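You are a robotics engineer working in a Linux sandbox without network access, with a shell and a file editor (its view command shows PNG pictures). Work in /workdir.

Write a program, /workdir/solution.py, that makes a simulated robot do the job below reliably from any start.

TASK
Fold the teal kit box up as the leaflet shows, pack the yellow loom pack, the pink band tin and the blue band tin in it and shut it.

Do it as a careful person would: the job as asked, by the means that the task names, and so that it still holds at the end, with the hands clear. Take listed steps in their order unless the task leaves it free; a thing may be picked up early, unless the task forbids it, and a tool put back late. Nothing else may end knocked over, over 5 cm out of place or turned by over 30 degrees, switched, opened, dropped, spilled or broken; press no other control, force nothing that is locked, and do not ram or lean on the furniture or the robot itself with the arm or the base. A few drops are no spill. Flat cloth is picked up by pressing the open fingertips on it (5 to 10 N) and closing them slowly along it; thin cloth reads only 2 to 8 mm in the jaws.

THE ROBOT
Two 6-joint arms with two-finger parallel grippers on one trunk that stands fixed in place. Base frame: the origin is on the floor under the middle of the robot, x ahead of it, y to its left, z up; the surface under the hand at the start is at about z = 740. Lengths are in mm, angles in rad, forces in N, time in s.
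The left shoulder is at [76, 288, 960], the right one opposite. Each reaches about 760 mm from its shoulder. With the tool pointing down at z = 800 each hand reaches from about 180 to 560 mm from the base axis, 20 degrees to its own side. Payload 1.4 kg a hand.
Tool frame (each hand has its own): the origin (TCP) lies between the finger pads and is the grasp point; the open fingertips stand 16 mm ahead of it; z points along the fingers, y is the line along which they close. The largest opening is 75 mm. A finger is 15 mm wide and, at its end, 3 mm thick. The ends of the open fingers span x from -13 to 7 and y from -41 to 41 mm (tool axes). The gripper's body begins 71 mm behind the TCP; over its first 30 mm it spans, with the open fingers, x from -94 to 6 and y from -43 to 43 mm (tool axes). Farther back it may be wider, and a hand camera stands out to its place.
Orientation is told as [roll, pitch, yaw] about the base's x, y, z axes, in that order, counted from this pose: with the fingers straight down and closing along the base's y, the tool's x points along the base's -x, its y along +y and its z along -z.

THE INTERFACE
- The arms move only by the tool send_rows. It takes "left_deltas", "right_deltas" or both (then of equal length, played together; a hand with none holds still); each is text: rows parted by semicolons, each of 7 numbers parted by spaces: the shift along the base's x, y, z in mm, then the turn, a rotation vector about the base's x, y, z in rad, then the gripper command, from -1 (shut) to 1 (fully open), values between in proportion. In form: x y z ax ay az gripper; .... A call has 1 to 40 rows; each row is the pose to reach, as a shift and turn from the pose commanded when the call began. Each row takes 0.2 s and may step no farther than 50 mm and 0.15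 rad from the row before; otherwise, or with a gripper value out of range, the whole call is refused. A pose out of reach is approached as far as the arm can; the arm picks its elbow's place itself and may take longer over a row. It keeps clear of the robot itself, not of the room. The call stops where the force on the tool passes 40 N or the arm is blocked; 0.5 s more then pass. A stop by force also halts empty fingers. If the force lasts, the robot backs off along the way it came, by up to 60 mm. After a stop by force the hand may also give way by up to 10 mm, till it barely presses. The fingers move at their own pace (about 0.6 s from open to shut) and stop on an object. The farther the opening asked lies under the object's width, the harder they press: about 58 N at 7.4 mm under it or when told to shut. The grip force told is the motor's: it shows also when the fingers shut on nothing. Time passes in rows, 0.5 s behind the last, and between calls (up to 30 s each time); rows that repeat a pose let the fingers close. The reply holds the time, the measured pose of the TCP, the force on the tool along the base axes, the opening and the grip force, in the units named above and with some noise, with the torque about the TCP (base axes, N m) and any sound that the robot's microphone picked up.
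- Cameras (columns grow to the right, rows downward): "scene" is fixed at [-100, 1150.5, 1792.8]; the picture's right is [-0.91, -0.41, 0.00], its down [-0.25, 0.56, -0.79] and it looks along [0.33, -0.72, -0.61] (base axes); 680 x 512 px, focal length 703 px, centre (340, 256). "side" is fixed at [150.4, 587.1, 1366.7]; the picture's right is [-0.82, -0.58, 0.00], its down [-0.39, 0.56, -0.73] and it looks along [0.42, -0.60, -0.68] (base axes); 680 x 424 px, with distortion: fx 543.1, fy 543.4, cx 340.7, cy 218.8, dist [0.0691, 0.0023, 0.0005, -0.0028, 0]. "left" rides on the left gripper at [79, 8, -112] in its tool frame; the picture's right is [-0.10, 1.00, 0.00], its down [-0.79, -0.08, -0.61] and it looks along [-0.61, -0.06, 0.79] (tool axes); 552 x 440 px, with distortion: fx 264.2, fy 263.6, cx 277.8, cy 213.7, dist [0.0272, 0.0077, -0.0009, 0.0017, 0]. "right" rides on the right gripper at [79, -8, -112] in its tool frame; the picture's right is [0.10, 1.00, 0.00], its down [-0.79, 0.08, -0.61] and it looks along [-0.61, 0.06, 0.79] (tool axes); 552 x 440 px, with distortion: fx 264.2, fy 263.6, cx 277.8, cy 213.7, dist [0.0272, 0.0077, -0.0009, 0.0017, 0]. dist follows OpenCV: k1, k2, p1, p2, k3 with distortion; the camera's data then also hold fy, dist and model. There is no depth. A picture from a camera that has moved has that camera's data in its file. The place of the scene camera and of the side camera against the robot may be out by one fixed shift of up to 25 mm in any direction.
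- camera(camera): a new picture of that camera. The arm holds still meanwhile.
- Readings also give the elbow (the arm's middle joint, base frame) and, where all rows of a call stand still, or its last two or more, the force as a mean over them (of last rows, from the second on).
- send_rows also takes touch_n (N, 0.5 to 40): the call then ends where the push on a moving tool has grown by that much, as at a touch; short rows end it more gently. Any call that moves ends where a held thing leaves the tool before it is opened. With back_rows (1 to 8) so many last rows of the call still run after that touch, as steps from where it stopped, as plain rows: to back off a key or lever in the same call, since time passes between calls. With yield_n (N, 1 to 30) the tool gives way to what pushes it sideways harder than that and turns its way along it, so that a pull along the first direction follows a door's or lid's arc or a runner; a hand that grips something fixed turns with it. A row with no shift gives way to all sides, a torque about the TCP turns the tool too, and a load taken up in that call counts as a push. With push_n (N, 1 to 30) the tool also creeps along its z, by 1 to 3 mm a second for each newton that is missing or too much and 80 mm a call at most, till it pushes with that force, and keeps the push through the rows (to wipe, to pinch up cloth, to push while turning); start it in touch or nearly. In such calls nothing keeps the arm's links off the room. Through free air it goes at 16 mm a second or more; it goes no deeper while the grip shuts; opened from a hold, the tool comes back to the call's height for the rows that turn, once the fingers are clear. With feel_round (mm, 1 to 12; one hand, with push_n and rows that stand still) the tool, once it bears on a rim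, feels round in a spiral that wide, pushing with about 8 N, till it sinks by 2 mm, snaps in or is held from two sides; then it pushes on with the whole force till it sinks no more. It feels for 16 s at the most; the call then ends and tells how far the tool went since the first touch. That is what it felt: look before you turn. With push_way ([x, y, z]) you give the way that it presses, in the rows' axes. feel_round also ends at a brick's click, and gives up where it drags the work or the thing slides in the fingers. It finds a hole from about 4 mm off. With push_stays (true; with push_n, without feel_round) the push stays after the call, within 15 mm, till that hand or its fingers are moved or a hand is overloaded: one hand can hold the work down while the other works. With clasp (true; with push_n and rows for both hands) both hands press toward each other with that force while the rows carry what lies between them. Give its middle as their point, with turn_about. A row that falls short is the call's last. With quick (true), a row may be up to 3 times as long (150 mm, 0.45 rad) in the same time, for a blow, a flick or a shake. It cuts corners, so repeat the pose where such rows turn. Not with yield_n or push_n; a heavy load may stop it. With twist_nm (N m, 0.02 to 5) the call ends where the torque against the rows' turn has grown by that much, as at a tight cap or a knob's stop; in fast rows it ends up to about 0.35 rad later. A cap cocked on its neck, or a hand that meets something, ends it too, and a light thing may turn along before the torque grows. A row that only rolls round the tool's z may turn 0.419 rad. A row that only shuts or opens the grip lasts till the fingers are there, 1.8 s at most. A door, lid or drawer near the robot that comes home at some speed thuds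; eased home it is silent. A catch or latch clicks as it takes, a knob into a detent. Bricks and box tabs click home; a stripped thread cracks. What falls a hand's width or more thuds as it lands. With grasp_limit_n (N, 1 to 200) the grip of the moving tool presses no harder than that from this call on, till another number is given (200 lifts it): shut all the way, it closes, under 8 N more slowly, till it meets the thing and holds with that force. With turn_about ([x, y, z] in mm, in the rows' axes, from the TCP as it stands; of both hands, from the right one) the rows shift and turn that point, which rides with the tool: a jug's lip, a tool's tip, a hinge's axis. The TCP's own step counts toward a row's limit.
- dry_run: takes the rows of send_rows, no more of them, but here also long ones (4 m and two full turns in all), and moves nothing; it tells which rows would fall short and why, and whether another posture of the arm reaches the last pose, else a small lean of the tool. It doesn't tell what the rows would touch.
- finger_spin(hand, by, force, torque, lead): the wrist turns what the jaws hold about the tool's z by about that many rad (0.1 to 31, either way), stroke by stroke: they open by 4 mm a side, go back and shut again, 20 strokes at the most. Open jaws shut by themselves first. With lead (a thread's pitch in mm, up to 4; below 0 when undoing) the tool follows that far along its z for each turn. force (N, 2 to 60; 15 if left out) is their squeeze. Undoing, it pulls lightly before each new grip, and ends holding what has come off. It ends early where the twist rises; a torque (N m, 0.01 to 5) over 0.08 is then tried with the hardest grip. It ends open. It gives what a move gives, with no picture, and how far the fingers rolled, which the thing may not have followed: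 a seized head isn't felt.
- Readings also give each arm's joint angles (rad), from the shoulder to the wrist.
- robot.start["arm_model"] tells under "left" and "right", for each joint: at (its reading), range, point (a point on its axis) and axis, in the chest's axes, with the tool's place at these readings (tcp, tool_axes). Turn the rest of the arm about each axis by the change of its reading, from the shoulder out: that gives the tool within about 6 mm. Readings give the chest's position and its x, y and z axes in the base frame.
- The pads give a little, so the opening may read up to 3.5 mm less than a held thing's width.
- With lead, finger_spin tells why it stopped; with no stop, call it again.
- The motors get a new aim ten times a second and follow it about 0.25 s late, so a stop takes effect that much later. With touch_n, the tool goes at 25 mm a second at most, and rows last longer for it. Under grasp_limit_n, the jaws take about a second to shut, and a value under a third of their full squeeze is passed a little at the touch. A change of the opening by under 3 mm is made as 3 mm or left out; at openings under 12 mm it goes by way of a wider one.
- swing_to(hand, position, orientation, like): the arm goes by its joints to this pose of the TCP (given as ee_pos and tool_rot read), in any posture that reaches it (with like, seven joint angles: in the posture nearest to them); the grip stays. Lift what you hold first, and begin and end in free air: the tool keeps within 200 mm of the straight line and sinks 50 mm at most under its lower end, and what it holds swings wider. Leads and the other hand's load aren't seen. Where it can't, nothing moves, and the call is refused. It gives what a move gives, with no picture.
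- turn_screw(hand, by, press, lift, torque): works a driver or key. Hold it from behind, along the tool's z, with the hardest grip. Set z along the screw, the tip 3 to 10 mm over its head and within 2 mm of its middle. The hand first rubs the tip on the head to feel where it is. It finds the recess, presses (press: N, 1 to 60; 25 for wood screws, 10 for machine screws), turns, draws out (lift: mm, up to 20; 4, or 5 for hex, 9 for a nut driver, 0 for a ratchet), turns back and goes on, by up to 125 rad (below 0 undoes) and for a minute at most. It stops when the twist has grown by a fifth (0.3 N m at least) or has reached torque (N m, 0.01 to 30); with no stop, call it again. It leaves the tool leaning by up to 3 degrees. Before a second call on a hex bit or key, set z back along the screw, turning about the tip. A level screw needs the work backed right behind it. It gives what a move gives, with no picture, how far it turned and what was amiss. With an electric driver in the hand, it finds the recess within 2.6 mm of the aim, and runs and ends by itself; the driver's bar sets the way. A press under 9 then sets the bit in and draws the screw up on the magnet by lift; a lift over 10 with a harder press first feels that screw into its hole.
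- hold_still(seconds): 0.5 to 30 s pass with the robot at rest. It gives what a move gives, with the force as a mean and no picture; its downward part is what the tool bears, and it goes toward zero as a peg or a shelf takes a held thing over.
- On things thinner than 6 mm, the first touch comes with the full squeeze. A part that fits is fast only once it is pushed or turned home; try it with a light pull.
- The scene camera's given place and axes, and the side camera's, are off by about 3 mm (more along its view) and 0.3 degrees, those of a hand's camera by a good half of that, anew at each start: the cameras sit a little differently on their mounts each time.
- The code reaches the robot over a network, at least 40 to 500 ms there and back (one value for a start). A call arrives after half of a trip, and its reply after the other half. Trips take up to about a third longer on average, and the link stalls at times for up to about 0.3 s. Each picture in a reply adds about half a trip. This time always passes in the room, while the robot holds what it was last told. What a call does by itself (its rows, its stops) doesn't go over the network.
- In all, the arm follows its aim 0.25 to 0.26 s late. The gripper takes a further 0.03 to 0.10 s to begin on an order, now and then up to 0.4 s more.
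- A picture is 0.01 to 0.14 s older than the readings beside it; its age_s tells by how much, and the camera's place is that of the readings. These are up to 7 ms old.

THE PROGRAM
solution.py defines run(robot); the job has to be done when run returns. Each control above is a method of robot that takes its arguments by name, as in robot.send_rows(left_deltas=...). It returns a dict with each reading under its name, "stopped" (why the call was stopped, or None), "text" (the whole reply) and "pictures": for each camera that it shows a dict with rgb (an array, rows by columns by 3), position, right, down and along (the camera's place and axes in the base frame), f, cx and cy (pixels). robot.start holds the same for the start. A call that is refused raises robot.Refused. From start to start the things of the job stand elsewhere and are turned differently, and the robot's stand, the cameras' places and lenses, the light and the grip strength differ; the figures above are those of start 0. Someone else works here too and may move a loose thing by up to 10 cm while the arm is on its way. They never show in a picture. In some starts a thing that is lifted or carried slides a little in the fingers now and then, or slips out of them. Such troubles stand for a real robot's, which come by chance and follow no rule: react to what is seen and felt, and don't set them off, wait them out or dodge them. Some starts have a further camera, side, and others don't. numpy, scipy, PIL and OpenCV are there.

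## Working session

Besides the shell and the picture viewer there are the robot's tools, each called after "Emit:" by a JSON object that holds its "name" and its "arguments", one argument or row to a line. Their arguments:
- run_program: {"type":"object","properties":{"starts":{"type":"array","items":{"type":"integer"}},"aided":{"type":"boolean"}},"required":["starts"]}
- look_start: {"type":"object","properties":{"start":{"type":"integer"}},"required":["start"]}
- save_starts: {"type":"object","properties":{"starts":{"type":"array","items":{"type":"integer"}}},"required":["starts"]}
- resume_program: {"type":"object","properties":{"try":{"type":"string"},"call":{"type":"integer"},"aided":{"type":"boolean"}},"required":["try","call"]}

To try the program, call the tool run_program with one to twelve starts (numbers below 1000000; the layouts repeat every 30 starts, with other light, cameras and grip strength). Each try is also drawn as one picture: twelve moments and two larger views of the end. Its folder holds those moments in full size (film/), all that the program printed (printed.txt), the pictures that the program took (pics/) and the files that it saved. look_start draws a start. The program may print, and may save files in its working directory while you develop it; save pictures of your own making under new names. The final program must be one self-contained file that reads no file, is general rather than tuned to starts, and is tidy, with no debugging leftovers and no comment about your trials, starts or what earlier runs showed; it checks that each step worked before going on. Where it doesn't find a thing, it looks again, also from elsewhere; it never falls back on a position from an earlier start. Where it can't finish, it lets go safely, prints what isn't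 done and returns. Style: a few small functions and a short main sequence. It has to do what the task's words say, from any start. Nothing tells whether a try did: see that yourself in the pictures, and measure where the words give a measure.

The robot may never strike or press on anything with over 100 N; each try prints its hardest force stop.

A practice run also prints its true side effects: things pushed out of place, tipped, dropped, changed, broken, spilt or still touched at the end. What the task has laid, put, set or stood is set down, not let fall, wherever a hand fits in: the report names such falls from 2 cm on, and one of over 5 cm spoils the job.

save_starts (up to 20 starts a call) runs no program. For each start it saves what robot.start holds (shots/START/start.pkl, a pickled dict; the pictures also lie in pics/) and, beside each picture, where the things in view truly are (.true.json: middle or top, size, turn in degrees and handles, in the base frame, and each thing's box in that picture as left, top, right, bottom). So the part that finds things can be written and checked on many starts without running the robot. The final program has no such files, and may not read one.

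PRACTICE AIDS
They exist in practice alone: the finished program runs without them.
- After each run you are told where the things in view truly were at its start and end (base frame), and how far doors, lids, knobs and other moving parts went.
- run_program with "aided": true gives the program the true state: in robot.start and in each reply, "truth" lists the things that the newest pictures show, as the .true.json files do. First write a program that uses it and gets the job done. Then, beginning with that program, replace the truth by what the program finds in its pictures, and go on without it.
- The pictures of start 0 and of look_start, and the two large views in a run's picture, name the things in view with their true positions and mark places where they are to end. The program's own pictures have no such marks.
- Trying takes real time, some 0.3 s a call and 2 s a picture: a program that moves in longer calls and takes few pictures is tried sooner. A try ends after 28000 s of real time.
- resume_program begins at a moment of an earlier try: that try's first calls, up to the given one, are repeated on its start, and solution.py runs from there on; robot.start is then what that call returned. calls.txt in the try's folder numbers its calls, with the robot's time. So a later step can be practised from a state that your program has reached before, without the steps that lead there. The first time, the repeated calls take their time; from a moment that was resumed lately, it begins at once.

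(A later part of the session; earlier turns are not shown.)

Emit:
{"name": "run_program", "arguments": {
  "starts": [31,32,33,37,38,39,40,42],
  "aided": true
}}

```text
start 31: the program ran to its end; ended at 756 s after 537 calls; force stops 0; side effects: none; picture: runs/113_start31/film.png
truly, at the start (base frame, mm): teal kit box middle [444.0, 160.0, 741.0], turned -109.0 degrees; yellow loom pack middle [568.0, -208.0, 758.0], turned -97.0 degrees; teal kit box inside top [448.0, 158.0, 742.0], turned -109.0 degrees; pink band tin middle [419.0, -190.0, 757.0], turned -97.0 degrees; blue band tin middle [494.0, -199.0, 757.0], turned -97.0 degrees; teal kit box right front ear middle [340.0, 83.0, 741.0], turned to -0.0 degrees (shut 90.0, open 0.0); teal kit box front wall middle [372.0, 184.0, 741.0], turned to 0.0 degrees (shut 90.0, open 0.0); teal kit box right outer wall middle [409.0, 54.0, 741.0], turned to -0.0 degrees (shut 90.0, open 0.0); teal kit box right wall top middle [400.0, 29.0, 741.0], turned to -0.0 degrees (shut 90.0, open 0.0); teal kit box right inner wall middle [392.0, 3.0, 741.0], turned to -0.0 degrees (shut 90.0, open 0.0); party goods board middle [494.0, -199.0, 744.0], turned -97.0 degrees; teal kit box left front ear middle [407.0, 283.0, 741.0], turned to -0.0 degrees (shut 90.0, open 0.0); teal kit box right back ear middle [481.0, 36.0, 741.0], turned to 0.0 degrees (shut 90.0, open 0.0); teal kit box back wall middle [516.0, 135.0, 741.0], turned to -0.0 degrees (shut 90.0, open 0.0); teal kit box left outer wall middle [479.0, 265.0, 741.0], turned to -0.0 degrees (shut 90.0, open 0.0); teal kit box left wall top middle [488.0, 291.0, 741.0], turned to -0.0 degrees (shut 90.0, open 0.0)
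truly, at the end (base frame, mm): teal kit box middle [403.0, 63.0, 741.0], turned -91.0 degrees; yellow loom pack middle [400.0, 63.0, 752.0], turned 179.0 degrees; teal kit box inside top [407.0, 63.0, 742.0], turned -91.0 degrees; pink band tin middle [402.0, 105.0, 751.0], turned 26.0 degrees; blue band tin middle [403.0, 12.0, 751.0], turned 24.0 degrees; teal kit box left wall top middle [404.0, 147.0, 791.0], turned to 94.9 degrees (shut 90.0, open 0.0); teal kit box right wall top middle [402.0, -21.0, 791.0], turned to 90.3 degrees (shut 90.0, open 0.0); teal kit box left front ear middle [375.0, 147.0, 765.0], turned to 89.4 degrees (shut 90.0, open 0.0); teal kit box right front ear middle [372.0, -20.0, 765.0], turned to 89.4 degrees (shut 90.0, open 0.0); teal kit box left outer wall middle [404.0, 149.0, 766.0], turned to 89.5 degrees (shut 90.0, open 0.0); teal kit box right outer wall middle [402.0, -23.0, 766.0], turned to 89.5 degrees (shut 90.0, open 0.0); teal kit box left lid wing middle [403.0, 140.0, 773.0], turned to 92.1 degrees (shut 90.0, open 0.0); party goods board middle [494.0, -199.0, 744.0], turned -97.0 degrees; teal kit box right lid wing middle [400.0, -13.0, 773.0], turned to 92.4 degrees (shut 90.0, open 0.0); teal kit box left inner wall middle [404.0, 144.0, 766.0], turned to 84.2 degrees (shut 90.0, open 0.0); teal kit box right inner wall middle [402.0, -18.0, 767.0], turned to 88.9 degrees (shut 90.0, open 0.0)
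truly, parts that move: teal kit box right front ear turns from 90 (shut) to 0 (open) degrees: -0 at the start, -0 to 172 on the way, 89.4 at the end; teal kit box front wall turns from 90 (shut) to 0 (open) degrees: 0 at the start, 0 to 91.9 on the way, 89.3 at the end; teal kit box right outer wall turns from 90 (shut) to 0 (open) degrees: -0 at the start, -0 to 90.6 on the way, 89.5 at the end; teal kit box right wall top turns from 90 (shut) to 0 (open) degrees: -0 at the start, -0.3 to 90.4 on the way, 90.3 at the end; teal kit box right inner wall turns from 90 (shut) to 0 (open) degrees: -0 at the start, -0 to 106.8 on the way, 88.9 at the end; teal kit box left front ear turns from 90 (shut) to 0 (open) degrees: -0 at the start, -0 to 172 on the way, 89.4 at the end; teal kit box right back ear turns from 90 (shut) to 0 (open) degrees: 0 at the start, -70 to 90 on the way, 89.4 at the end; teal kit box back wall turns from 90 (shut) to 0 (open) degrees: -0 at the start, -0 to 164.7 on the way, 91.1 at the end
finished

start 32: the program ran to its end; ended at 799 s after 631 calls; force stops 0; side effects: none; picture: runs/113_start32/film.png
truly, at the start (base frame, mm): teal kit box middle [277.0, 108.0, 741.0], turned -106.0 degrees; yellow loom pack middle [504.0, -254.0, 758.0], turned -99.0 degrees; teal kit box inside top [281.0, 107.0, 742.0], turned -106.0 degrees; pink band tin middle [356.0, -231.0, 757.0], turned -99.0 degrees; blue band tin middle [430.0, -243.0, 757.0], turned -99.0 degrees; teal kit box right outer wall middle [246.0, 2.0, 741.0], turned to -0.0 degrees (shut 90.0, open 0.0); party goods board middle [430.0, -243.0, 744.0], turned -99.0 degrees; teal kit box right back ear middle [319.0, -13.0, 741.0], turned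 to 0.0 degrees (shut 90.0, open 0.0); teal kit box right wall top middle [239.0, -24.0, 741.0], turned to -0.0 degrees (shut 90.0, open 0.0); teal kit box back wall middle [350.0, 87.0, 741.0], turned to -0.0 degrees (shut 90.0, open 0.0); teal kit box right front ear middle [176.0, 28.0, 741.0], turned to -0.0 degrees (shut 90.0, open 0.0); teal kit box right inner wall middle [231.0, -50.0, 741.0], turned to -0.0 degrees (shut 90.0, open 0.0); teal kit box front wall middle [204.0, 130.0, 741.0], turned to 0.0 degrees (shut 90.0, open 0.0); teal kit box right lid wing middle [397.0, -26.0, 741.0], turned to 0.0 degrees (shut 90.0, open 0.0); teal kit box lid middle [422.0, 66.0, 741.0], turned to -0.0 degrees (shut 90.0, open 0.0); teal kit box left outer wall middle [308.0, 215.0, 741.0], turned to -0.0 degrees (shut 90.0, open 0.0)
truly, at the end (base frame, mm): teal kit box middle [440.0, -68.0, 741.0], turned -85.0 degrees; yellow loom pack middle [424.0, -49.0, 752.0], turned 4.0 degrees; teal kit box inside top [444.0, -68.0, 742.0], turned -85.0 degrees; pink band tin middle [423.0, -11.0, 751.0], turned 26.0 degrees; blue band tin middle [428.0, -94.0, 751.0], turned 25.0 degrees; party goods board middle [430.0, -243.0, 744.0], turned -99.0 degrees; teal kit box right front ear middle [418.0, -154.0, 764.0], turned to 89.4 degrees (shut 90.0, open 0.0); teal kit box right wall top middle [447.0, -152.0, 791.0], turned to 94.2 degrees (shut 90.0, open 0.0); teal kit box right outer wall middle [447.0, -154.0, 766.0], turned to 89.5 degrees (shut 90.0, open 0.0); teal kit box right inner wall middle [447.0, -149.0, 766.0], turned to 84.9 degrees (shut 90.0, open 0.0); teal kit box right back ear middle [476.0, -149.0, 765.0], turned to 89.4 degrees (shut 90.0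, open 0.0); teal kit box right lid wing middle [519.0, -138.0, 842.0], turned to 95.4 degrees (shut 90.0, open 0.0); teal kit box front wall middle [389.0, -73.0, 766.0], turned to 89.7 degrees (shut 90.0, open 0.0); teal kit box lid middle [525.0, -61.0, 828.0], turned to -41.6 degrees (shut 90.0, open 0.0); teal kit box back wall middle [491.0, -64.0, 766.0], turned to 89.5 degrees (shut 90.0, open 0.0); teal kit box left wall top middle [433.0, 15.0, 791.0], turned to 94.8 degrees (shut 90.0, open 0.0)
truly, parts that move: teal kit box right outer wall turns from 90 (shut) to 0 (open) degrees: -0 at the start, -0 to 90.5 on the way, 89.5 at the end; teal kit box right back ear turns from 90 (shut) to 0 (open) degrees: 0 at the start, -49.8 to 172 on the way, 89.4 at the end; teal kit box right wall top turns from 90 (shut) to 0 (open) degrees: -0 at the start, -0.4 to 99.9 on the way, 94.2 at the end; teal kit box back wall turns from 90 (shut) to 0 (open) degrees: -0 at the start, -0 to 159.1 on the way, 89.5 at the end; teal kit box right front ear turns from 90 (shut) to 0 (open) degrees: -0 at the start, -0 to 172 on the way, 89.4 at the end; teal kit box right inner wall turns from 90 (shut) to 0 (open) degrees: -0 at the start, -0 to 102.2 on the way, 84.9 at the end; teal kit box front wall turns from 90 (shut) to 0 (open) degrees: 0 at the start, 0 to 90.6 on the way, 89.7 at the end; teal kit box right lid wing turns from 90 (shut) to 0 (open) degrees: 0 at the start, -0.6 to 172 on the way, 95.4 at the end
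NOT DONE shut the lid
Trying to shut the lid: the front wall is not between the fingers
at close:88 hold:110 clamp:90
Trying to shut the lid: the front wall is not between the fingers
at close:88 hold:110 clamp:90
Trying to shut the lid: the front wall is not between the fingers
at close:88 hold:110 clamp:90
Trying to shut the lid: the front wall is not between the fingers
at close:88 hold:110 clamp:90

start 33: the program ran to its end; ended at 1093 s after 714 calls; force stops 0; side effects: none; picture: runs/113_start33/film.png
truly, at the start (base frame, mm): teal kit box middle [405.0, -4.0, 741.0], turned -71.0 degrees; yellow loom pack middle [502.0, -392.0, 758.0], turned -152.0 degrees; teal kit box inside top [409.0, -3.0, 742.0], turned -71.0 degrees; pink band tin middle [431.0, -260.0, 757.0], turned -152.0 degrees; blue band tin middle [466.0, -326.0, 757.0], turned -152.0 degrees; teal kit box front wall middle [333.0, -28.0, 741.0], turned to 0.0 degrees (shut 90.0, open 0.0); teal kit box left front ear middle [300.0, 72.0, 741.0], turned to -0.0 degrees (shut 90.0, open 0.0); teal kit box left outer wall middle [369.0, 101.0, 741.0], turned to -0.0 degrees (shut 90.0, open 0.0); teal kit box left wall top middle [360.0, 127.0, 741.0], turned to -0.0 degrees (shut 90.0, open 0.0); teal kit box right front ear middle [368.0, -127.0, 741.0], turned to -0.0 degrees (shut 90.0, open 0.0); teal kit box left inner wall middle [352.0, 152.0, 741.0], turned to -0.0 degrees (shut 90.0, open 0.0); teal kit box left back ear middle [441.0, 120.0, 741.0], turned to 0.0 degrees (shut 90.0, open 0.0); teal kit box right outer wall middle [440.0, -109.0, 741.0], turned to -0.0 degrees (shut 90.0, open 0.0); teal kit box back wall middle [477.0, 21.0, 741.0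], turned to -0.0 degrees (shut 90.0, open 0.0); teal kit box right wall top middle [449.0, -135.0, 741.0], turned to -0.0 degrees (shut 90.0, open 0.0); teal kit box right inner wall middle [458.0, -160.0, 741.0], turned to -0.0 degrees (shut 90.0, open 0.0)
truly, at the end (base frame, mm): teal kit box middle [365.0, -15.0, 741.0], turned -107.0 degrees; yellow loom pack middle [363.0, -8.0, 752.0], turned 167.0 degrees; teal kit box inside top [368.0, -16.0, 742.0], turned -107.0 degrees; pink band tin middle [379.0, 31.0, 752.0], turned -49.0 degrees; blue band tin middle [364.0, -57.0, 752.0], turned -23.0 degrees; teal kit box right lid wing middle [340.0, -87.0, 805.0], turned to 95.4 degrees (shut 90.0, open 0.0); teal kit box right wall top middle [340.0, -95.0, 791.0], turned to 94.3 degrees (shut 90.0, open 0.0); teal kit box right outer wall middle [340.0, -97.0, 766.0], turned to 89.5 degrees (shut 90.0, open 0.0); teal kit box right back ear middle [368.0, -103.0, 764.0], turned to 89.5 degrees (shut 90.0, open 0.0); teal kit box right inner wall middle [341.0, -92.0, 766.0], turned to 84.9 degrees (shut 90.0, open 0.0); teal kit box right front ear middle [313.0, -87.0, 764.0], turned to 89.5 degrees (shut 90.0, open 0.0); teal kit box left lid wing middle [384.0, 59.0, 805.0], turned to 93.9 degrees (shut 90.0, open 0.0); party goods board middle [467.0, -326.0, 744.0], turned -152.0 degrees; teal kit box left wall top middle [389.0, 65.0, 791.0], turned to 97.0 degrees (shut 90.0, open 0.0); teal kit box left front ear middle [362.0, 73.0, 764.0], turned to 89.5 degrees (shut 90.0, open 0.0); teal kit box left outer wall middle [390.0, 67.0, 766.0], turned to 89.5 degrees (shut 90.0, open 0.0)
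truly, parts that move: teal kit box front wall turns from 90 (shut) to 0 (open) degrees: 0 at the start, 0 to 91.6 on the way, 90.9 at the end; teal kit box left front ear turns from 90 (shut) to 0 (open) degrees: -0 at the start, -0 to 172 on the way, 89.5 at the end; teal kit box left outer wall turns from 90 (shut) to 0 (open) degrees: -0 at the start, -0 to 90.5 on the way, 89.5 at the end; teal kit box left wall top turns from 90 (shut) to 0 (open) degrees: -0 at the start, -0.2 to 100.4 on the way, 97 at the end; teal kit box right front ear turns from 90 (shut) to 0 (open) degrees: -0 at the start, -0 to 172 on the way, 89.5 at the end; teal kit box left inner wall turns from 90 (shut) to 0 (open) degrees: -0 at the start, -0 to 102.8 on the way, 81.7 at the end; teal kit box left back ear turns from 90 (shut) to 0 (open) degrees: 0 at the start, -51 to 171.5 on the way, 89.4 at the end; teal kit box right outer wall turns from 90 (shut) to 0 (open) degrees: -0 at the start, -0 to 90.5 on the way, 89.5 at the end
NOT DONE shut the lid
Trying to shut the lid: the lid stands at 47 degrees
at close:93 check:9
Trying to shut the lid: the lid does not go down
at close:92 shut_lid:75
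Trying to shut the lid: the lid does not go down
at close:92 shut_lid:75
Trying to shut the lid: the lid does not go down
at close:92 shut_lid:75

start 37: the program ran to its end; ended at 836 s after 530 calls; force stops 0; side effects: none; picture: runs/113_start37/film.png
truly, at the start (base frame, mm): teal kit box middle [293.0, 234.0, 741.0], turned -97.0 degrees; yellow loom pack middle [476.0, -275.0, 758.0], turned -136.0 degrees; teal kit box inside top [297.0, 234.0, 742.0], turned -97.0 degrees; pink band tin middle [373.0, -166.0, 757.0], turned -136.0 degrees; blue band tin middle [424.0, -221.0, 757.0], turned -136.0 degrees; teal kit box right back ear middle [354.0, 121.0, 741.0], turned to 0.0 degrees (shut 90.0, open 0.0); teal kit box back wall middle [369.0, 225.0, 741.0], turned to -0.0 degrees (shut 90.0, open 0.0); teal kit box right outer wall middle [280.0, 124.0, 741.0], turned to -0.0 degrees (shut 90.0, open 0.0); teal kit box right lid wing middle [433.0, 120.0, 741.0], turned to 0.0 degrees (shut 90.0, open 0.0); teal kit box lid middle [443.0, 216.0, 741.0], turned to -0.0 degrees (shut 90.0, open 0.0); teal kit box right wall top middle [276.0, 97.0, 741.0], turned to -0.0 degrees (shut 90.0, open 0.0); teal kit box right inner wall middle [273.0, 71.0, 741.0], turned to -0.0 degrees (shut 90.0, open 0.0); teal kit box right front ear middle [207.0, 139.0, 741.0], turned to -0.0 degrees (shut 90.0, open 0.0); teal kit box front wall middle [218.0, 244.0, 741.0], turned to 0.0 degrees (shut 90.0, open 0.0); teal kit box left back ear middle [380.0, 330.0, 741.0], turned to 0.0 degrees (shut 90.0, open 0.0); teal kit box tuck flap middle [514.0, 206.0, 741.0], turned to -0.0 degrees (shut 90.0, open 0.0)
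truly, at the end (base frame, mm): teal kit box middle [403.0, 65.0, 741.0], turned -92.0 degrees; yellow loom pack middle [399.0, 66.0, 752.0], turned 179.0 degrees; teal kit box inside top [407.0, 65.0, 742.0], turned -92.0 degrees; pink band tin middle [405.0, 108.0, 751.0], turned -30.0 degrees; blue band tin middle [402.0, 15.0, 751.0], turned -18.0 degrees; party goods board middle [424.0, -221.0, 744.0], turned -136.0 degrees; teal kit box right wall top middle [400.0, -19.0, 791.0], turned to 93.0 degrees (shut 90.0, open 0.0); teal kit box left wall top middle [405.0, 148.0, 791.0], turned to 95.2 degrees (shut 90.0, open 0.0); teal kit box left front ear middle [376.0, 149.0, 765.0], turned to 89.4 degrees (shut 90.0, open 0.0); teal kit box right outer wall middle [400.0, -21.0, 766.0], turned to 89.5 degrees (shut 90.0, open 0.0); teal kit box left outer wall middle [405.0, 151.0, 766.0], turned to 89.5 degrees (shut 90.0, open 0.0); teal kit box right inner wall middle [400.0, -16.0, 766.0], turned to 86.2 degrees (shut 90.0, open 0.0); teal kit box right lid wing middle [399.0, -11.0, 771.0], turned to 94.1 degrees (shut 90.0, open 0.0); teal kit box left inner wall middle [405.0, 146.0, 766.0], turned to 83.9 degrees (shut 90.0, open 0.0); teal kit box left lid wing middle [404.0, 141.0, 771.0], turned to 93.7 degrees (shut 90.0, open 0.0); teal kit box right back ear middle [429.0, -20.0, 764.0], turned to 89.5 degrees (shut 90.0, open 0.0)
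truly, parts that move: teal kit box right back ear turns from 90 (shut) to 0 (open) degrees: 0 at the start, -58.4 to 172 on the way, 89.5 at the end; teal kit box back wall turns from 90 (shut) to 0 (open) degrees: -0 at the start, -0 to 161.7 on the way, 91.4 at the end; teal kit box right outer wall turns from 90 (shut) to 0 (open) degrees: -0 at the start, -0 to 90.5 on the way, 89.5 at the end; teal kit box right lid wing turns from 90 (shut) to 0 (open) degrees: 0 at the start, -0.3 to 172 on the way, 94.1 at the end; teal kit box lid turns from 90 (shut) to 0 (open) degrees: -0 at the start, -79.2 to 91 on the way, 91 at the end; teal kit box right wall top turns from 90 (shut) to 0 (open) degrees: -0 at the start, -0.4 to 100.7 on the way, 93 at the end; teal kit box right inner wall turns from 90 (shut) to 0 (open) degrees: -0 at the start, -0 to 104.2 on the way, 86.2 at the end; teal kit box right front ear turns from 90 (shut) to 0 (open) degrees: -0 at the start, -0 to 172 on the way, 89.4 at the end
finished

start 38: the program ran to its end; ended at 698 s after 539 calls; force stops 0; side effects: none; picture: runs/113_start38/film.png
truly, at the start (base frame, mm): teal kit box middle [395.0, 168.0, 741.0], turned -71.0 degrees; yellow loom pack middle [550.0, -297.0, 758.0], turned -121.0 degrees; teal kit box inside top [399.0, 169.0, 742.0], turned -71.0 degrees; pink band tin middle [421.0, -220.0, 757.0], turned -121.0 degrees; blue band tin middle [486.0, -259.0, 757.0], turned -121.0 degrees; teal kit box front wall middle [323.0, 144.0, 741.0], turned to 0.0 degrees (shut 90.0, open 0.0); teal kit box right front ear middle [358.0, 44.0, 741.0], turned to -0.0 degrees (shut 90.0, open 0.0); teal kit box right outer wall middle [430.0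, 63.0, 741.0], turned to -0.0 degrees (shut 90.0, open 0.0); teal kit box right wall top middle [439.0, 37.0, 741.0], turned to -0.0 degrees (shut 90.0, open 0.0); teal kit box left front ear middle [291.0, 244.0, 741.0], turned to -0.0 degrees (shut 90.0, open 0.0); party goods board middle [486.0, -259.0, 744.0], turned -121.0 degrees; teal kit box right inner wall middle [447.0, 11.0, 741.0], turned to -0.0 degrees (shut 90.0, open 0.0); teal kit box back wall middle [467.0, 192.0, 741.0], turned to -0.0 degrees (shut 90.0, open 0.0); teal kit box left outer wall middle [359.0, 273.0, 741.0], turned to -0.0 degrees (shut 90.0, open 0.0); teal kit box right back ear middle [499.0, 91.0, 741.0], turned to 0.0 degrees (shut 90.0, open 0.0); teal kit box left wall top middle [351.0, 299.0, 741.0], turned to -0.0 degrees (shut 90.0, open 0.0)
truly, at the end (base frame, mm): teal kit box middle [398.0, 62.0, 741.0], turned -91.0 degrees; teal kit box inside top [402.0, 62.0, 742.0], turned -91.0 degrees; teal kit box right wall top middle [397.0, -22.0, 791.0], turned to 91.9 degrees (shut 90.0, open 0.0); teal kit box left wall top middle [399.0, 146.0, 791.0], turned to 94.9 degrees (shut 90.0, open 0.0); teal kit box left front ear middle [370.0, 146.0, 765.0], turned to 89.4 degrees (shut 90.0, open 0.0); teal kit box right front ear middle [367.0, -21.0, 765.0], turned to 89.4 degrees (shut 90.0, open 0.0); teal kit box right outer wall middle [397.0, -24.0, 766.0], turned to 89.5 degrees (shut 90.0, open 0.0); teal kit box left outer wall middle [399.0, 148.0, 766.0], turned to 89.5 degrees (shut 90.0, open 0.0); teal kit box left lid wing middle [398.0, 139.0, 771.0], turned to 91.4 degrees (shut 90.0, open 0.0); teal kit box right lid wing middle [396.0, -15.0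, 771.0], turned to 91.3 degrees (shut 90.0, open 0.0); teal kit box right inner wall middle [397.0, -19.0, 767.0], turned to 87.2 degrees (shut 90.0, open 0.0); teal kit box left inner wall middle [399.0, 143.0, 766.0], turned to 84.2 degrees (shut 90.0, open 0.0); party goods board middle [486.0, -259.0, 744.0], turned -121.0 degrees; teal kit box right back ear middle [425.0, -22.0, 764.0], turned to 89.5 degrees (shut 90.0, open 0.0); teal kit box left back ear middle [428.0, 145.0, 764.0], turned to 89.5 degrees (shut 90.0, open 0.0); teal kit box front wall middle [347.0, 63.0, 766.0], turned to 89.3 degrees (shut 90.0, open 0.0)
truly, parts that move: teal kit box front wall turns from 90 (shut) to 0 (open) degrees: 0 at the start, 0 to 90.5 on the way, 89.3 at the end; teal kit box right front ear turns from 90 (shut) to 0 (open) degrees: -0 at the start, -0 to 172 on the way, 89.4 at the end; teal kit box right outer wall turns from 90 (shut) to 0 (open) degrees: -0 at the start, -0.1 to 90.5 on the way, 89.5 at the end; teal kit box right wall top turns from 90 (shut) to 0 (open) degrees: -0 at the start, -0.4 to 100.6 on the way, 91.9 at the end; teal kit box left front ear turns from 90 (shut) to 0 (open) degrees: -0 at the start, -0 to 172 on the way, 89.4 at the end; teal kit box right inner wall turns from 90 (shut) to 0 (open) degrees: -0 at the start, -0 to 105.4 on the way, 87.2 at the end; teal kit box back wall turns from 90 (shut) to 0 (open) degrees: -0 at the start, -0 to 161.3 on the way, 91.2 at the end; teal kit box left outer wall turns from 90 (shut) to 0 (open) degrees: -0 at the start, -0 to 90.5 on the way, 89.5 at the end
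finished

start 39: the program ran to its end; ended at 881 s after 691 calls; force stops 0; side effects: none; picture: runs/113_start39/film.png
truly, at the start (base frame, mm): teal kit box middle [286.0, 107.0, 741.0], turned -75.0 degrees; yellow loom pack middle [292.0, -330.0, 758.0], turned 171.0 degrees; teal kit box inside top [290.0, 108.0, 742.0], turned -75.0 degrees; pink band tin middle [316.0, -181.0, 757.0], turned 171.0 degrees; blue band tin middle [304.0, -256.0, 757.0], turned 171.0 degrees; teal kit box right outer wall middle [315.0, 0.0, 741.0], turned to -0.0 degrees (shut 90.0, open 0.0); party goods board middle [304.0, -256.0, 744.0], turned 171.0 degrees; teal kit box right front ear middle [242.0, -14.0, 741.0], turned to -0.0 degrees (shut 90.0, open 0.0); teal kit box right wall top middle [322.0, -26.0, 741.0], turned to -0.0 degrees (shut 90.0, open 0.0); teal kit box front wall middle [213.0, 88.0, 741.0], turned to 0.0 degrees (shut 90.0, open 0.0); teal kit box right inner wall middle [329.0, -52.0, 741.0], turned to -0.0 degrees (shut 90.0, open 0.0); teal kit box right back ear middle [386.0, 25.0, 741.0], turned to 0.0 degrees (shut 90.0, open 0.0); teal kit box back wall middle [360.0, 127.0, 741.0], turned to -0.0 degrees (shut 90.0, open 0.0); teal kit box left front ear middle [187.0, 190.0, 741.0], turned to -0.0 degrees (shut 90.0, open 0.0); teal kit box right lid wing middle [459.0, 55.0, 741.0], turned to 0.0 degrees (shut 90.0, open 0.0); teal kit box left outer wall middle [257.0, 214.0, 741.0], turned to -0.0 degrees (shut 90.0, open 0.0)
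truly, at the end (base frame, mm): teal kit box middle [381.0, 0.0, 741.0], turned -105.0 degrees; yellow loom pack middle [375.0, 7.0, 752.0], turned 165.0 degrees; teal kit box inside top [385.0, -1.0, 742.0], turned -105.0 degrees; pink band tin middle [389.0, 46.0, 752.0], turned -70.0 degrees; blue band tin middle [369.0, -44.0, 751.0], turned -84.0 degrees; party goods board middle [304.0, -256.0, 744.0], turned 171.0 degrees; teal kit box right lid wing middle [358.0, -74.0, 805.0], turned to 90.8 degrees (shut 90.0, open 0.0); teal kit box right wall top middle [359.0, -81.0, 791.0], turned to 94.5 degrees (shut 90.0, open 0.0); teal kit box right outer wall middle [358.0, -83.0, 766.0], turned to 89.5 degrees (shut 90.0, open 0.0); teal kit box right inner wall middle [359.0, -78.0, 766.0], turned to 84.6 degrees (shut 90.0, open 0.0); teal kit box right front ear middle [331.0, -73.0, 764.0], turned to 89.4 degrees (shut 90.0, open 0.0); teal kit box right back ear middle [386.0, -88.0, 764.0], turned to 89.5 degrees (shut 90.0, open 0.0); teal kit box left lid wing middle [414.0, 90.0, 822.0], turned to -4.8 degrees (shut 90.0, open 0.0); teal kit box left wall top middle [403.0, 81.0, 791.0], turned to 96.9 degrees (shut 90.0, open 0.0); teal kit box left front ear middle [375.0, 88.0, 764.0], turned to 89.5 degrees (shut 90.0, open 0.0); teal kit box tuck flap middle [332.0, 13.0, 836.0], turned to 65.8 degrees (shut 90.0, open 0.0)
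truly, parts that move: teal kit box right outer wall turns from 90 (shut) to 0 (open) degrees: -0 at the start, -0.1 to 90.5 on the way, 89.5 at the end; teal kit box right front ear turns from 90 (shut) to 0 (open) degrees: -0 at the start, -0 to 172 on the way, 89.4 at the end; teal kit box right wall top turns from 90 (shut) to 0 (open) degrees: -0 at the start, -0.4 to 100.4 on the way, 94.5 at the end; teal kit box front wall turns from 90 (shut) to 0 (open) degrees: 0 at the start, 0 to 91.6 on the way, 90.7 at the end; teal kit box right inner wall turns from 90 (shut) to 0 (open) degrees: -0 at the start, -0 to 100.6 on the way, 84.6 at the end; teal kit box right back ear turns from 90 (shut) to 0 (open) degrees: 0 at the start, -60.9 to 172 on the way, 89.5 at the end; teal kit box back wall turns from 90 (shut) to 0 (open) degrees: -0 at the start, -0 to 162.4 on the way, 91.1 at the end; teal kit box left front ear turns from 90 (shut) to 0 (open) degrees: -0 at the start, -0 to 172 on the way, 89.5 at the end
NOT DONE shut the lid
Trying to shut the lid: the lid stands at 44 degrees
at close:93 check:9
Trying to shut the lid: the lid does not go down
at close:92 shut_lid:75
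Trying to shut the lid: the lid does not go down
at close:92 shut_lid:75
Trying to shut the lid: the front wall is not between the fingers
at close:88 hold:110 clamp:90

start 40: the program ran to its end; ended at 507 s after 326 calls; force stops 0; side effects: none; picture: runs/113_start40/film.png
truly, at the start (base frame, mm): teal kit box middle [277.0, 181.0, 741.0], turned -93.0 degrees; yellow loom pack middle [457.0, -241.0, 758.0], turned -119.0 degrees; teal kit box inside top [281.0, 181.0, 742.0], turned -93.0 degrees; pink band tin middle [325.0, -169.0, 757.0], turned -119.0 degrees; blue band tin middle [391.0, -205.0, 757.0], turned -119.0 degrees; party goods board middle [391.0, -205.0, 744.0], turned -119.0 degrees; teal kit box right outer wall middle [271.0, 70.0, 741.0], turned to -0.0 degrees (shut 90.0, open 0.0); teal kit box right wall top middle [270.0, 43.0, 741.0], turned to -0.0 degrees (shut 90.0, open 0.0); teal kit box right front ear middle [197.0, 80.0, 741.0], turned to -0.0 degrees (shut 90.0, open 0.0); teal kit box right inner wall middle [269.0, 17.0, 741.0], turned to -0.0 degrees (shut 90.0, open 0.0); teal kit box right back ear middle [346.0, 72.0, 741.0], turned to 0.0 degrees (shut 90.0, open 0.0); teal kit box front wall middle [201.0, 185.0, 741.0], turned to 0.0 degrees (shut 90.0, open 0.0); teal kit box back wall middle [353.0, 178.0, 741.0], turned to -0.0 degrees (shut 90.0, open 0.0); teal kit box right lid wing middle [425.0, 78.0, 741.0], turned to 0.0 degrees (shut 90.0, open 0.0); teal kit box lid middle [428.0, 174.0, 741.0], turned to -0.0 degrees (shut 90.0, open 0.0); teal kit box left outer wall middle [282.0, 292.0, 741.0], turned to -0.0 degrees (shut 90.0, open 0.0)
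truly, at the end (base frame, mm): teal kit box middle [406.0, 111.0, 741.0], turned -87.0 degrees; yellow loom pack middle [457.0, -241.0, 758.0], turned -119.0 degrees; teal kit box inside top [410.0, 111.0, 742.0], turned -87.0 degrees; pink band tin middle [325.0, -169.0, 757.0], turned -119.0 degrees; blue band tin middle [391.0, -205.0, 757.0], turned -119.0 degrees; party goods board middle [391.0, -205.0, 744.0], turned -119.0 degrees; teal kit box right inner wall middle [414.0, -46.0, 761.0], turned to 2.7 degrees (shut 90.0, open 0.0); teal kit box right front ear middle [361.0, 19.0, 772.0], turned to 74.2 degrees (shut 90.0, open 0.0); teal kit box left inner wall middle [397.0, 276.0, 743.0], turned to 0.8 degrees (shut 90.0, open 0.0); teal kit box right wall top middle [413.0, -26.0, 743.0], turned to 39.3 degrees (shut 90.0, open 0.0); teal kit box left front ear middle [343.0, 210.0, 766.0], turned to 30.4 degrees (shut 90.0, open 0.0); teal kit box right lid wing middle [469.0, 19.0, 843.0], turned to 17.1 degrees (shut 90.0, open 0.0); teal kit box left lid wing middle [456.0, 207.0, 843.0], turned to 29.5 degrees (shut 90.0, open 0.0); teal kit box left wall top middle [399.0, 249.0, 742.0], turned to 1.0 degrees (shut 90.0, open 0.0); teal kit box right outer wall middle [412.0, 0.0, 741.0], turned to 0.6 degrees (shut 90.0, open 0.0); teal kit box left outer wall middle [400.0, 222.0, 741.0], turned to 0.8 degrees (shut 90.0, open 0.0)
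truly, parts that move: teal kit box right outer wall turns from 90 (shut) to 0 (open) degrees: -0 at the start, -1.3 to 2.1 on the way, 0.6 at the end; teal kit box right wall top turns from 90 (shut) to 0 (open) degrees: -0 at the start, -0.3 to 39.5 on the way, 39.3 at the end; teal kit box right front ear turns from 90 (shut) to 0 (open) degrees: -0 at the start, -0 to 172 on the way, 74.2 at the end; teal kit box right inner wall turns from 90 (shut) to 0 (open) degrees: -0 at the start, -0 to 11.4 on the way, 2.7 at the end; teal kit box right back ear turns from 90 (shut) to 0 (open) degrees: 0 at the start, -72.8 to 13.4 on the way, 0.8 at the end; teal kit box front wall turns from 90 (shut) to 0 (open) degrees: 0 at the start, 0 to 90.4 on the way, 50.6 at the end; teal kit box back wall turns from 90 (shut) to 0 (open) degrees: -0 at the start, -0 to 164.9 on the way, 82.3 at the end; teal kit box right lid wing turns from 90 (shut) to 0 (open) degrees: 0 at the start, -1.4 to 17.1 on the way, 17.1 at the end
NOT DONE fold and lock the right side
Trying to fold and lock the right side: a side wall did not roll over
at make_side:49 roll_side:57
Trying to fold and lock the right side: the box is not seen clearly
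at look:46
Trying to fold and lock the right side: the box is not seen clearly
at look:46
Trying to fold and lock the right side: the box is not seen clearly
at look:46

start 42: the program ran to its end; ended at 993 s after 724 calls; force stops 0; side effects: none; picture: runs/113_start42/film.png
truly, at the start (base frame, mm): teal kit box middle [381.0, 54.0, 741.0], turned -86.0 degrees; yellow loom pack middle [412.0, -181.0, 760.0], turned -15.0 degrees; teal kit box inside top [385.0, 54.0, 742.0], turned -86.0 degrees; pink band tin middle [373.0, -325.0, 758.0], turned -15.0 degrees; blue band tin middle [393.0, -253.0, 759.0], turned -15.0 degrees; teal kit box front wall middle [305.0, 48.0, 741.0], turned to 0.0 degrees (shut 90.0, open 0.0); party goods board middle [393.0, -253.0, 745.0], turned -15.0 degrees; teal kit box left front ear middle [300.0, 154.0, 741.0], turned to -0.0 degrees (shut 90.0, open 0.0); teal kit box right front ear middle [314.0, -57.0, 741.0], turned to 0.0 degrees (shut 90.0, open 0.0); teal kit box right inner wall middle [392.0, -111.0, 741.0], turned to -0.1 degrees (shut 90.0, open 0.0); teal kit box left outer wall middle [373.0, 164.0, 741.0], turned to -0.0 degrees (shut 90.0, open 0.0); teal kit box right wall top middle [390.0, -84.0, 741.0], turned to -0.1 degrees (shut 90.0, open 0.0); teal kit box right outer wall middle [388.0, -57.0, 741.0], turned to 0.0 degrees (shut 90.0, open 0.0); teal kit box left wall top middle [372.0, 192.0, 741.0], turned to 0.0 degrees (shut 90.0, open 0.0); teal kit box back wall middle [457.0, 59.0, 741.0], turned to -0.0 degrees (shut 90.0, open 0.0); teal kit box left inner wall middle [370.0, 218.0, 741.0], turned to 0.0 degrees (shut 90.0, open 0.0)
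truly, at the end (base frame, mm): teal kit box middle [368.0, 0.0, 741.0], turned -106.0 degrees; yellow loom pack middle [364.0, 6.0, 752.0], turned -14.0 degrees; teal kit box inside top [372.0, -1.0, 742.0], turned -106.0 degrees; pink band tin middle [382.0, 44.0, 751.0], turned 119.0 degrees; blue band tin middle [363.0, -47.0, 751.0], turned 96.0 degrees; party goods board middle [394.0, -252.0, 744.0], turned -16.0 degrees; teal kit box right lid wing middle [344.0, -73.0, 805.0], turned to 93.2 degrees (shut 90.0, open 0.0); teal kit box right wall top middle [345.0, -81.0, 791.0], turned to 92.4 degrees (shut 90.0, open 0.0); teal kit box left lid wing middle [385.0, 75.0, 805.0], turned to 93.5 degrees (shut 90.0, open 0.0); teal kit box left wall top middle [390.0, 81.0, 791.0], turned to 96.8 degrees (shut 90.0, open 0.0); teal kit box right outer wall middle [345.0, -83.0, 766.0], turned to 89.5 degrees (shut 90.0, open 0.0); teal kit box right back ear middle [373.0, -88.0, 764.0], turned to 89.5 degrees (shut 90.0, open 0.0); teal kit box left front ear middle [363.0, 88.0, 764.0], turned to 89.5 degrees (shut 90.0, open 0.0); teal kit box right inner wall middle [346.0, -78.0, 767.0], turned to 86.8 degrees (shut 90.0, open 0.0); teal kit box right front ear middle [318.0, -73.0, 764.0], turned to 89.4 degrees (shut 90.0, open 0.0); teal kit box left outer wall middle [391.0, 83.0, 766.0], turned to 89.5 degrees (shut 90.0, open 0.0)
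truly, parts that move: teal kit box front wall turns from 90 (shut) to 0 (open) degrees: 0 at the start, 0 to 91.6 on the way, 90.8 at the end; teal kit box left front ear turns from 90 (shut) to 0 (open) degrees: -0 at the start, -0 to 172 on the way, 89.5 at the end; teal kit box right front ear turns from 90 (shut) to 0 (open) degrees: 0 at the start, 0 to 172 on the way, 89.4 at the end; teal kit box right inner wall turns from 90 (shut) to 0 (open) degrees: -0.1 at the start, -0.1 to 105.2 on the way, 86.8 at the end; teal kit box left outer wall turns from 90 (shut) to 0 (open) degrees: -0 at the start, -0 to 90.5 on the way, 89.5 at the end; teal kit box right wall top turns from 90 (shut) to 0 (open) degrees: -0.1 at the start, -0.3 to 100.4 on the way, 92.4 at the end; teal kit box right outer wall turns from 90 (shut) to 0 (open) degrees: 0 at the start, -0.2 to 90.5 on the way, 89.5 at the end; teal kit box left wall top turns from 90 (shut) to 0 (open) degrees: 0 at the start, -0.3 to 100.6 on the way, 96.8 at the end
NOT DONE shut the lid
Trying to shut the lid: the lid stands at 45 degrees
at close:93 check:9
Trying to shut the lid: the lid does not go down
at close:92 shut_lid:75
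Trying to shut the lid: the lid does not go down
at close:92 shut_lid:75
Trying to shut the lid: the lid does not go down
at close:92 shut_lid:75
```

```bash
cd /workdir && for s in 33 42 39 32; do echo == $s; sed -n '/#12/,$p' runs/113_start$s/log.txt | cut -c1-170 | head -32; done
```

```text
== 33
pink 0.61 in box at [-42.3   2.2] 88 [466] #12
agreeing 251 {} [469] box [-0. -1.  0.] 0 tilt 0 bw=89 fw=89 l=-44 llw=92 rbe=89 rfe=89 riw=85 rlw=96 row=90 rwt=94 tf=72
[469] > take blue band tin
blue 0.57 [484] > put blue band tin
agreeing 129 {} [487] box [-0.  1.  0.] -2 tilt 0 bw=89 fw=89 l=-44 lwt=95 rbe=89 rfe=89 riw=85 rlw=96 row=90 rwt=94 tf=72
agreeing 152 {} [500] box [ 1. -1.  0.] -1 tilt 0 bw=89 fw=89 l=-44 llw=92 lwt=95 rbe=89 riw=85 rlw=96 row=90 rwt=94 tf=72
blue 0.67 in box at [50.   2.2] 88 [500] #13
agreeing 381 {} [505] box [-1.  0.  0.] -1 tilt 0 lfe=89 liw=84 llw=92 low=90 lwt=95 rbe=89 rfe=89 riw=85 rlw=96 row=90 rwt=94
agreeing 197 {} [516] box [-1. -0.  0.] -1 tilt 0 bw=89 fw=90 lbe=89 lfe=89 liw=84 llw=92 low=90 lwt=95 rfe=89 rlw=96 rwt=94
agreeing 313 {'l': 47} [539] box [-1.  1.  0.] 0 tilt 0 bw=91 fw=91 l=50 lbe=90 lfe=90 liw=84 llw=92 low=90 lwt=95 rlw=96 tf=75
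Trying to shut the lid: the lid stands at 47 degrees
   at close:93 check:9
agreeing 306 {'l': 47} [550] box [-1.  1.  0.] 0 tilt 0 bw=91 fw=91 l=50 lbe=90 lfe=90 liw=84 llw=92 low=90 lwt=95 rlw=96 tf=75
agreeing 309 {} [563] box [-1.  1.  0.] 0 tilt 0 l=50 lfe=90 liw=84 llw=92 lwt=95 rfe=90 riw=85 rlw=96 row=90 rwt=94 tf=75
agreeing 127 {} [574] box [1. 0. 0.] 0 tilt 0 bw=91 fw=90 l=50 lbe=90 lfe=89 liw=83 llw=94 low=90 lwt=97 rlw=96 tf=73
Trying to shut the lid: the lid does not go down
   at close:92 shut_lid:75
agreeing 328 {'l': 40} [605] box [-0.  1.  0.] 0 tilt 0 bw=91 fw=91 l=54 lbe=90 lfe=90 liw=83 llw=94 low=90 lwt=96 rlw=96 tf=66
agreeing 268 {} [618] box [-1.  0.  0.] 0 tilt 0 l=54 lfe=90 llw=94 lwt=96 rbe=90 rfe=90 riw=85 rlw=96 row=90 rwt=94 tf=66
agreeing 179 {} [629] box [ 0. -0.  0.] -1 tilt 0 bw=90 fw=91 l=52 lbe=89 lfe=90 liw=82 llw=94 low=90 lwt=97 rlw=95 tf=76
Trying to shut the lid: the lid does not go down
   at close:92 shut_lid:75
agreeing 313 {'l': 40} [660] box [-0. -0.  0.] 0 tilt 0 bw=91 fw=91 l=54 lbe=90 lfe=90 liw=82 llw=94 low=90 lwt=97 rlw=95 tf=66
agreeing 295 {} [673] box [-1.  1.  0.] -1 tilt 0 l=54 lfe=90 llw=94 lwt=97 rbe=90 rfe=90 riw=85 rlw=95 row=90 rwt=94 tf=66
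agreeing 175 {} [684] box [ 1. -0.  0.] -1 tilt 0 bw=90 fw=91 l=53 lbe=89 lfe=89 liw=82 llw=94 low=89 lwt=97 rlw=95 tf=74
Trying to shut the lid: the lid does not go down
   at close:92 shut_lid:75
Not done: shut the lid
== 42
pink 0.52 in box at [-42.1   4. ] 89 [470] #12
agreeing 236 {} [473] box [ 1. -1.  0.] 0 tilt 0 bw=89 fw=89 l=-44 llw=91 rbe=89 rfe=89 riw=87 rlw=93 row=89 rwt=92 tf=71
[473] > take blue band tin
blue 0.61 [488] > put blue band tin
agreeing 133 {} [491] box [-0.  0.  0.] -1 tilt 0 bw=89 fw=89 l=-44 lwt=95 rbe=89 rfe=89 riw=87 rlw=93 row=89 rwt=92 tf=71
agreeing 146 {} [504] box [ 2. -2.  0.] -1 tilt 0 bw=89 fw=89 l=-43 llw=91 lwt=95 rbe=89 riw=87 rlw=93 row=90 rwt=92 tf=71
blue 0.57 in box at [52.9  3.1] 89 [504] #13
agreeing 372 {} [509] box [0. 1. 0.] -1 tilt 0 lfe=89 liw=84 llw=91 low=90 lwt=95 rbe=89 rfe=89 riw=87 rlw=93 row=90 rwt=92
agreeing 171 {} [520] box [ 2. -0.  0.] -1 tilt 0 bw=89 fw=90 lbe=89 lfe=89 liw=85 llw=91 low=90 lwt=94 rfe=89 rlw=93 rwt=92
agreeing 323 {'l': 45} [543] box [1. 2. 0.] 0 tilt 0 bw=91 fw=91 l=49 lbe=90 lfe=89 liw=85 llw=91 low=90 lwt=94 rlw=93 tf=76
Trying to shut the lid: the lid stands at 45 degrees
   at close:93 check:9
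agreeing 319 {'l': 45} [554] box [1. 2. 0.] 0 tilt 0 bw=91 fw=91 l=49 lbe=90 lfe=89 liw=85 llw=91 low=90 lwt=94 rlw=93 tf=76
agreeing 312 {} [567] box [1. 2. 0.] 0 tilt 0 l=49 lfe=89 liw=85 llw=91 lwt=94 rfe=89 riw=87 rlw=93 row=90 rwt=92 tf=76
agreeing 97 {} [578] box [18.  9.  2.] 0 tilt 3 bw=91 fw=92 l=49 lbe=89 lfe=89 liw=83 llw=94 low=89 lwt=96 rlw=93 tf=74
agreeing 155 {} [581] box [ 3. -1.  2.] -2 tilt 3 bw=91 fw=91 l=49 lbe=89 lfe=89 liw=83 llw=94 low=89 lwt=96 rlw=93 tf=74
Trying to shut the lid: the lid does not go down
   at close:92 shut_lid:75
agreeing 296 {'l': 37} [612] box [1. 2. 0.] 0 tilt 0 bw=91 fw=91 l=54 lbe=90 lfe=90 liw=83 llw=94 low=90 lwt=96 rlw=93 tf=67
agreeing 243 {} [625] box [-1.  0.  0.] 0 tilt 0 l=54 lfe=90 liw=83 llw=94 lwt=96 rfe=89 riw=87 rlw=93 row=90 rwt=92 tf=67
agreeing 78 {} [636] box [21. -4.  0.] 0 tilt 0 bw=90 fw=91 l=52 lbe=89 lfe=89 liw=82 llw=94 low=89 lwt=97 rlw=93 tf=77
agreeing 134 {} [639] box [ 2. -2.  0.] -1 tilt 0 bw=90 fw=91 l=52 lbe=89 lfe=89 liw=82 llw=94 low=89 lwt=97 rlw=93 tf=77
Trying to shut the lid: the lid does not go down
   at close:92 shut_lid:75
agreeing 345 {'l': 39} [670] box [1. 3. 0.] 0 tilt 0 bw=91 fw=91 l=54 lbe=90 lfe=90 liw=82 llw=94 low=90 lwt=97 rlw=93 tf=66
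agreeing 260 {} [683] box [-0.  0.  0.] 0 tilt 0 l=54 lfe=90 llw=94 lwt=97 rbe=90 rfe=89 riw=87 rlw=93 row=90 rwt=92 tf=66
agreeing 161 {} [694] box [ 1. -2.  0.] -1 tilt 0 bw=90 fw=90 l=52 lbe=89 lfe=89 liw=82 llw=94 low=90 lwt=97 rlw=93 tf=73
Trying to shut the lid: the lid does not go down
   at close:92 shut_lid:75
Not done: shut the lid
== 39
pink 0.52 in box at [-44.4   2.7] 86 [460] #12
agreeing 205 {} [463] box [-0.  2.  0.] 1 tilt 0 bw=89 fw=89 l=-43 lwt=95 rbe=89 rfe=89 riw=84 rlw=91 row=90 rwt=95 tf=71
[463] > take blue band tin
blue 0.55 blue 0.55 [481] > put blue band tin
agreeing 87 {} [484] box [-0.  2.  0.] 1 tilt 0 bw=89 fw=89 l=-43 lwt=95 rbe=89 rfe=89 riw=84 rlw=91 row=90 rwt=95 tf=71
agreeing 124 {} [497] box [1. 1. 0.] 0 tilt 0 bw=89 fw=89 l=-43 lwt=95 rbe=89 rfe=89 riw=84 rlw=91 row=90 rwt=95 tf=71
blue 0.61 in box at [48.5  3.8] 86 [497] #13
agreeing 286 {} [502] box [-1.  0.  0.] 0 tilt 0 lfe=89 liw=84 llw=13 low=90 lwt=95 rbe=89 rfe=89 riw=84 rlw=91 row=90 rwt=95
agreeing 153 {} [513] box [-1.  1.  0.] 1 tilt 0 bw=89 fw=90 lbe=89 lfe=89 liw=84 llw=13 low=90 lwt=95 rfe=89 rlw=91 rwt=95
agreeing 298 {'l': 44} [536] box [0. 2. 0.] 0 tilt 0 fw=91 l=49 lbe=90 lfe=90 liw=84 llw=-3 low=90 lwt=95 rlw=91 tf=71
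Trying to shut the lid: the lid stands at 44 degrees
   at close:93 check:9
agreeing 304 {'l': 44} [547] box [1. 3. 0.] 0 tilt 0 fw=91 l=49 lbe=90 lfe=90 liw=84 llw=-3 low=90 lwt=95 rlw=91 tf=71
agreeing 290 {} [560] box [0. 2. 0.] 0 tilt 0 l=49 lfe=90 liw=84 llw=-3 lwt=95 rfe=90 riw=85 rlw=91 row=90 rwt=95 tf=71
agreeing 110 {} [571] box [19. 10.  2.] 0 tilt 2 bw=91 fw=91 l=48 lbe=89 lfe=89 liw=82 llw=-3 low=89 lwt=97 rlw=91 tf=71
agreeing 143 {} [574] box [31. -4.  2.] 1 tilt 2 bw=91 fw=90 l=48 lbe=89 lfe=89 liw=82 llw=-3 low=89 lwt=97 rlw=91 tf=71
Trying to shut the lid: the lid does not go down
   at close:92 shut_lid:75
agreeing 300 {'l': 37} [605] box [0. 3. 0.] 0 tilt 0 bw=91 fw=91 l=54 lbe=90 lfe=90 liw=82 llw=-4 low=90 lwt=97 tf=65
agreeing 233 {} [618] box [-2. -0.  0.] 0 tilt 0 l=54 lfe=90 llw=-4 lwt=97 rbe=90 rfe=90 riw=85 rlw=91 row=90 rwt=95 tf=65
agreeing 214 {} [629] box [0. 3. 0.] -1 tilt 0 bw=90 fw=90 l=52 lbe=89 lfe=89 liw=82 llw=-4 low=89 lwt=97 rlw=91 tf=74
Trying to shut the lid: the lid does not go down
   at close:92 shut_lid:75
agreeing 335 {'l': 39} [660] box [-0.  3.  0.] 1 tilt 0 bw=91 fw=91 l=54 lbe=90 lfe=90 liw=82 llw=-5 low=90 lwt=97 tf=63
agreeing 240 {} [673] box [-2. -0.  0.] 1 tilt 0 l=54 lfe=90 llw=-5 lwt=97 rfe=90 riw=85 rlw=91 row=90 rwt=94 tf=63
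Trying to shut the lid: the front wall is not between the fingers
   at close:88 hold:110 clamp:90
Not done: shut the lid
== 32
pink 0.63 in box at [-42.5  -0.6] 90 [475] #12
agreeing 282 {} [478] box [ 0. -2.  0.] 0 tilt 0 bw=89 fw=90 l=-43 lwt=96 rbe=89 rfe=89 riw=85 rlw=96 row=90 rwt=94 tf=70
[478] > take blue band tin
blue 0.61 blue 0.58 [496] > put blue band tin
agreeing 158 {} [499] box [1. 2. 0.] 0 tilt 0 bw=89 fw=90 l=-43 lwt=96 rbe=89 rfe=89 riw=85 rlw=96 row=90 rwt=94 tf=70
agreeing 187 {} [512] box [ 1. -1.  0.] -1 tilt 0 bw=90 fw=90 l=-43 llw=92 lwt=96 rbe=89 riw=85 rlw=96 row=90 rwt=94 tf=70
blue 0.64 in box at [47.6 -2.9] 89 [512] #13
agreeing 371 {} [517] box [-0. -1.  0.] -1 tilt 0 lfe=89 liw=84 llw=92 low=90 lwt=96 rbe=89 rfe=89 riw=85 rlw=96 row=90 rwt=94
Trying to shut the lid: the front wall is not between the fingers
   at close:88 hold:110 clamp:90
agreeing 349 {'l': -50} [536] box [-1. -0.  0.] 0 tilt 0 fw=90 l=-42 lbe=89 lfe=89 liw=84 llw=92 low=90 lwt=95 rwt=94 tf=70
agreeing 360 {} [549] box [-1. -0.  0.] 0 tilt 0 lfe=89 liw=84 llw=92 low=90 lwt=95 rbe=89 rfe=89 riw=85 row=90 rwt=94
Trying to shut the lid: the front wall is not between the fingers
   at close:88 hold:110 clamp:90
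agreeing 353 {'l': -49} [568] box [-1. -1.  0.] -1 tilt 0 fw=90 l=-42 lbe=89 lfe=89 liw=84 llw=92 low=90 lwt=95 rwt=94 tf=70
agreeing 368 {} [581] box [-1. -1.  0.] -1 tilt 0 lfe=89 liw=84 llw=92 lwt=95 rbe=89 rfe=89 riw=85 rlw=96 row=90 rwt=94
Trying to shut the lid: the front wall is not between the fingers
   at close:88 hold:110 clamp:90
agreeing 358 {'l': -48} [600] box [-1. -1.  0.] -1 tilt 0 bw=90 fw=90 l=-42 lbe=89 lfe=89 liw=84 llw=92 low=90 lwt=95 tf=70
agreeing 355 {} [613] box [-1. -1.  0.] -1 tilt 0 lfe=89 llw=92 low=90 lwt=95 rbe=89 rfe=89 riw=85 rlw=96 row=90 rwt=94
Trying to shut the lid: the front wall is not between the fingers
   at close:88 hold:110 clamp:90
Not done: shut the lid
```

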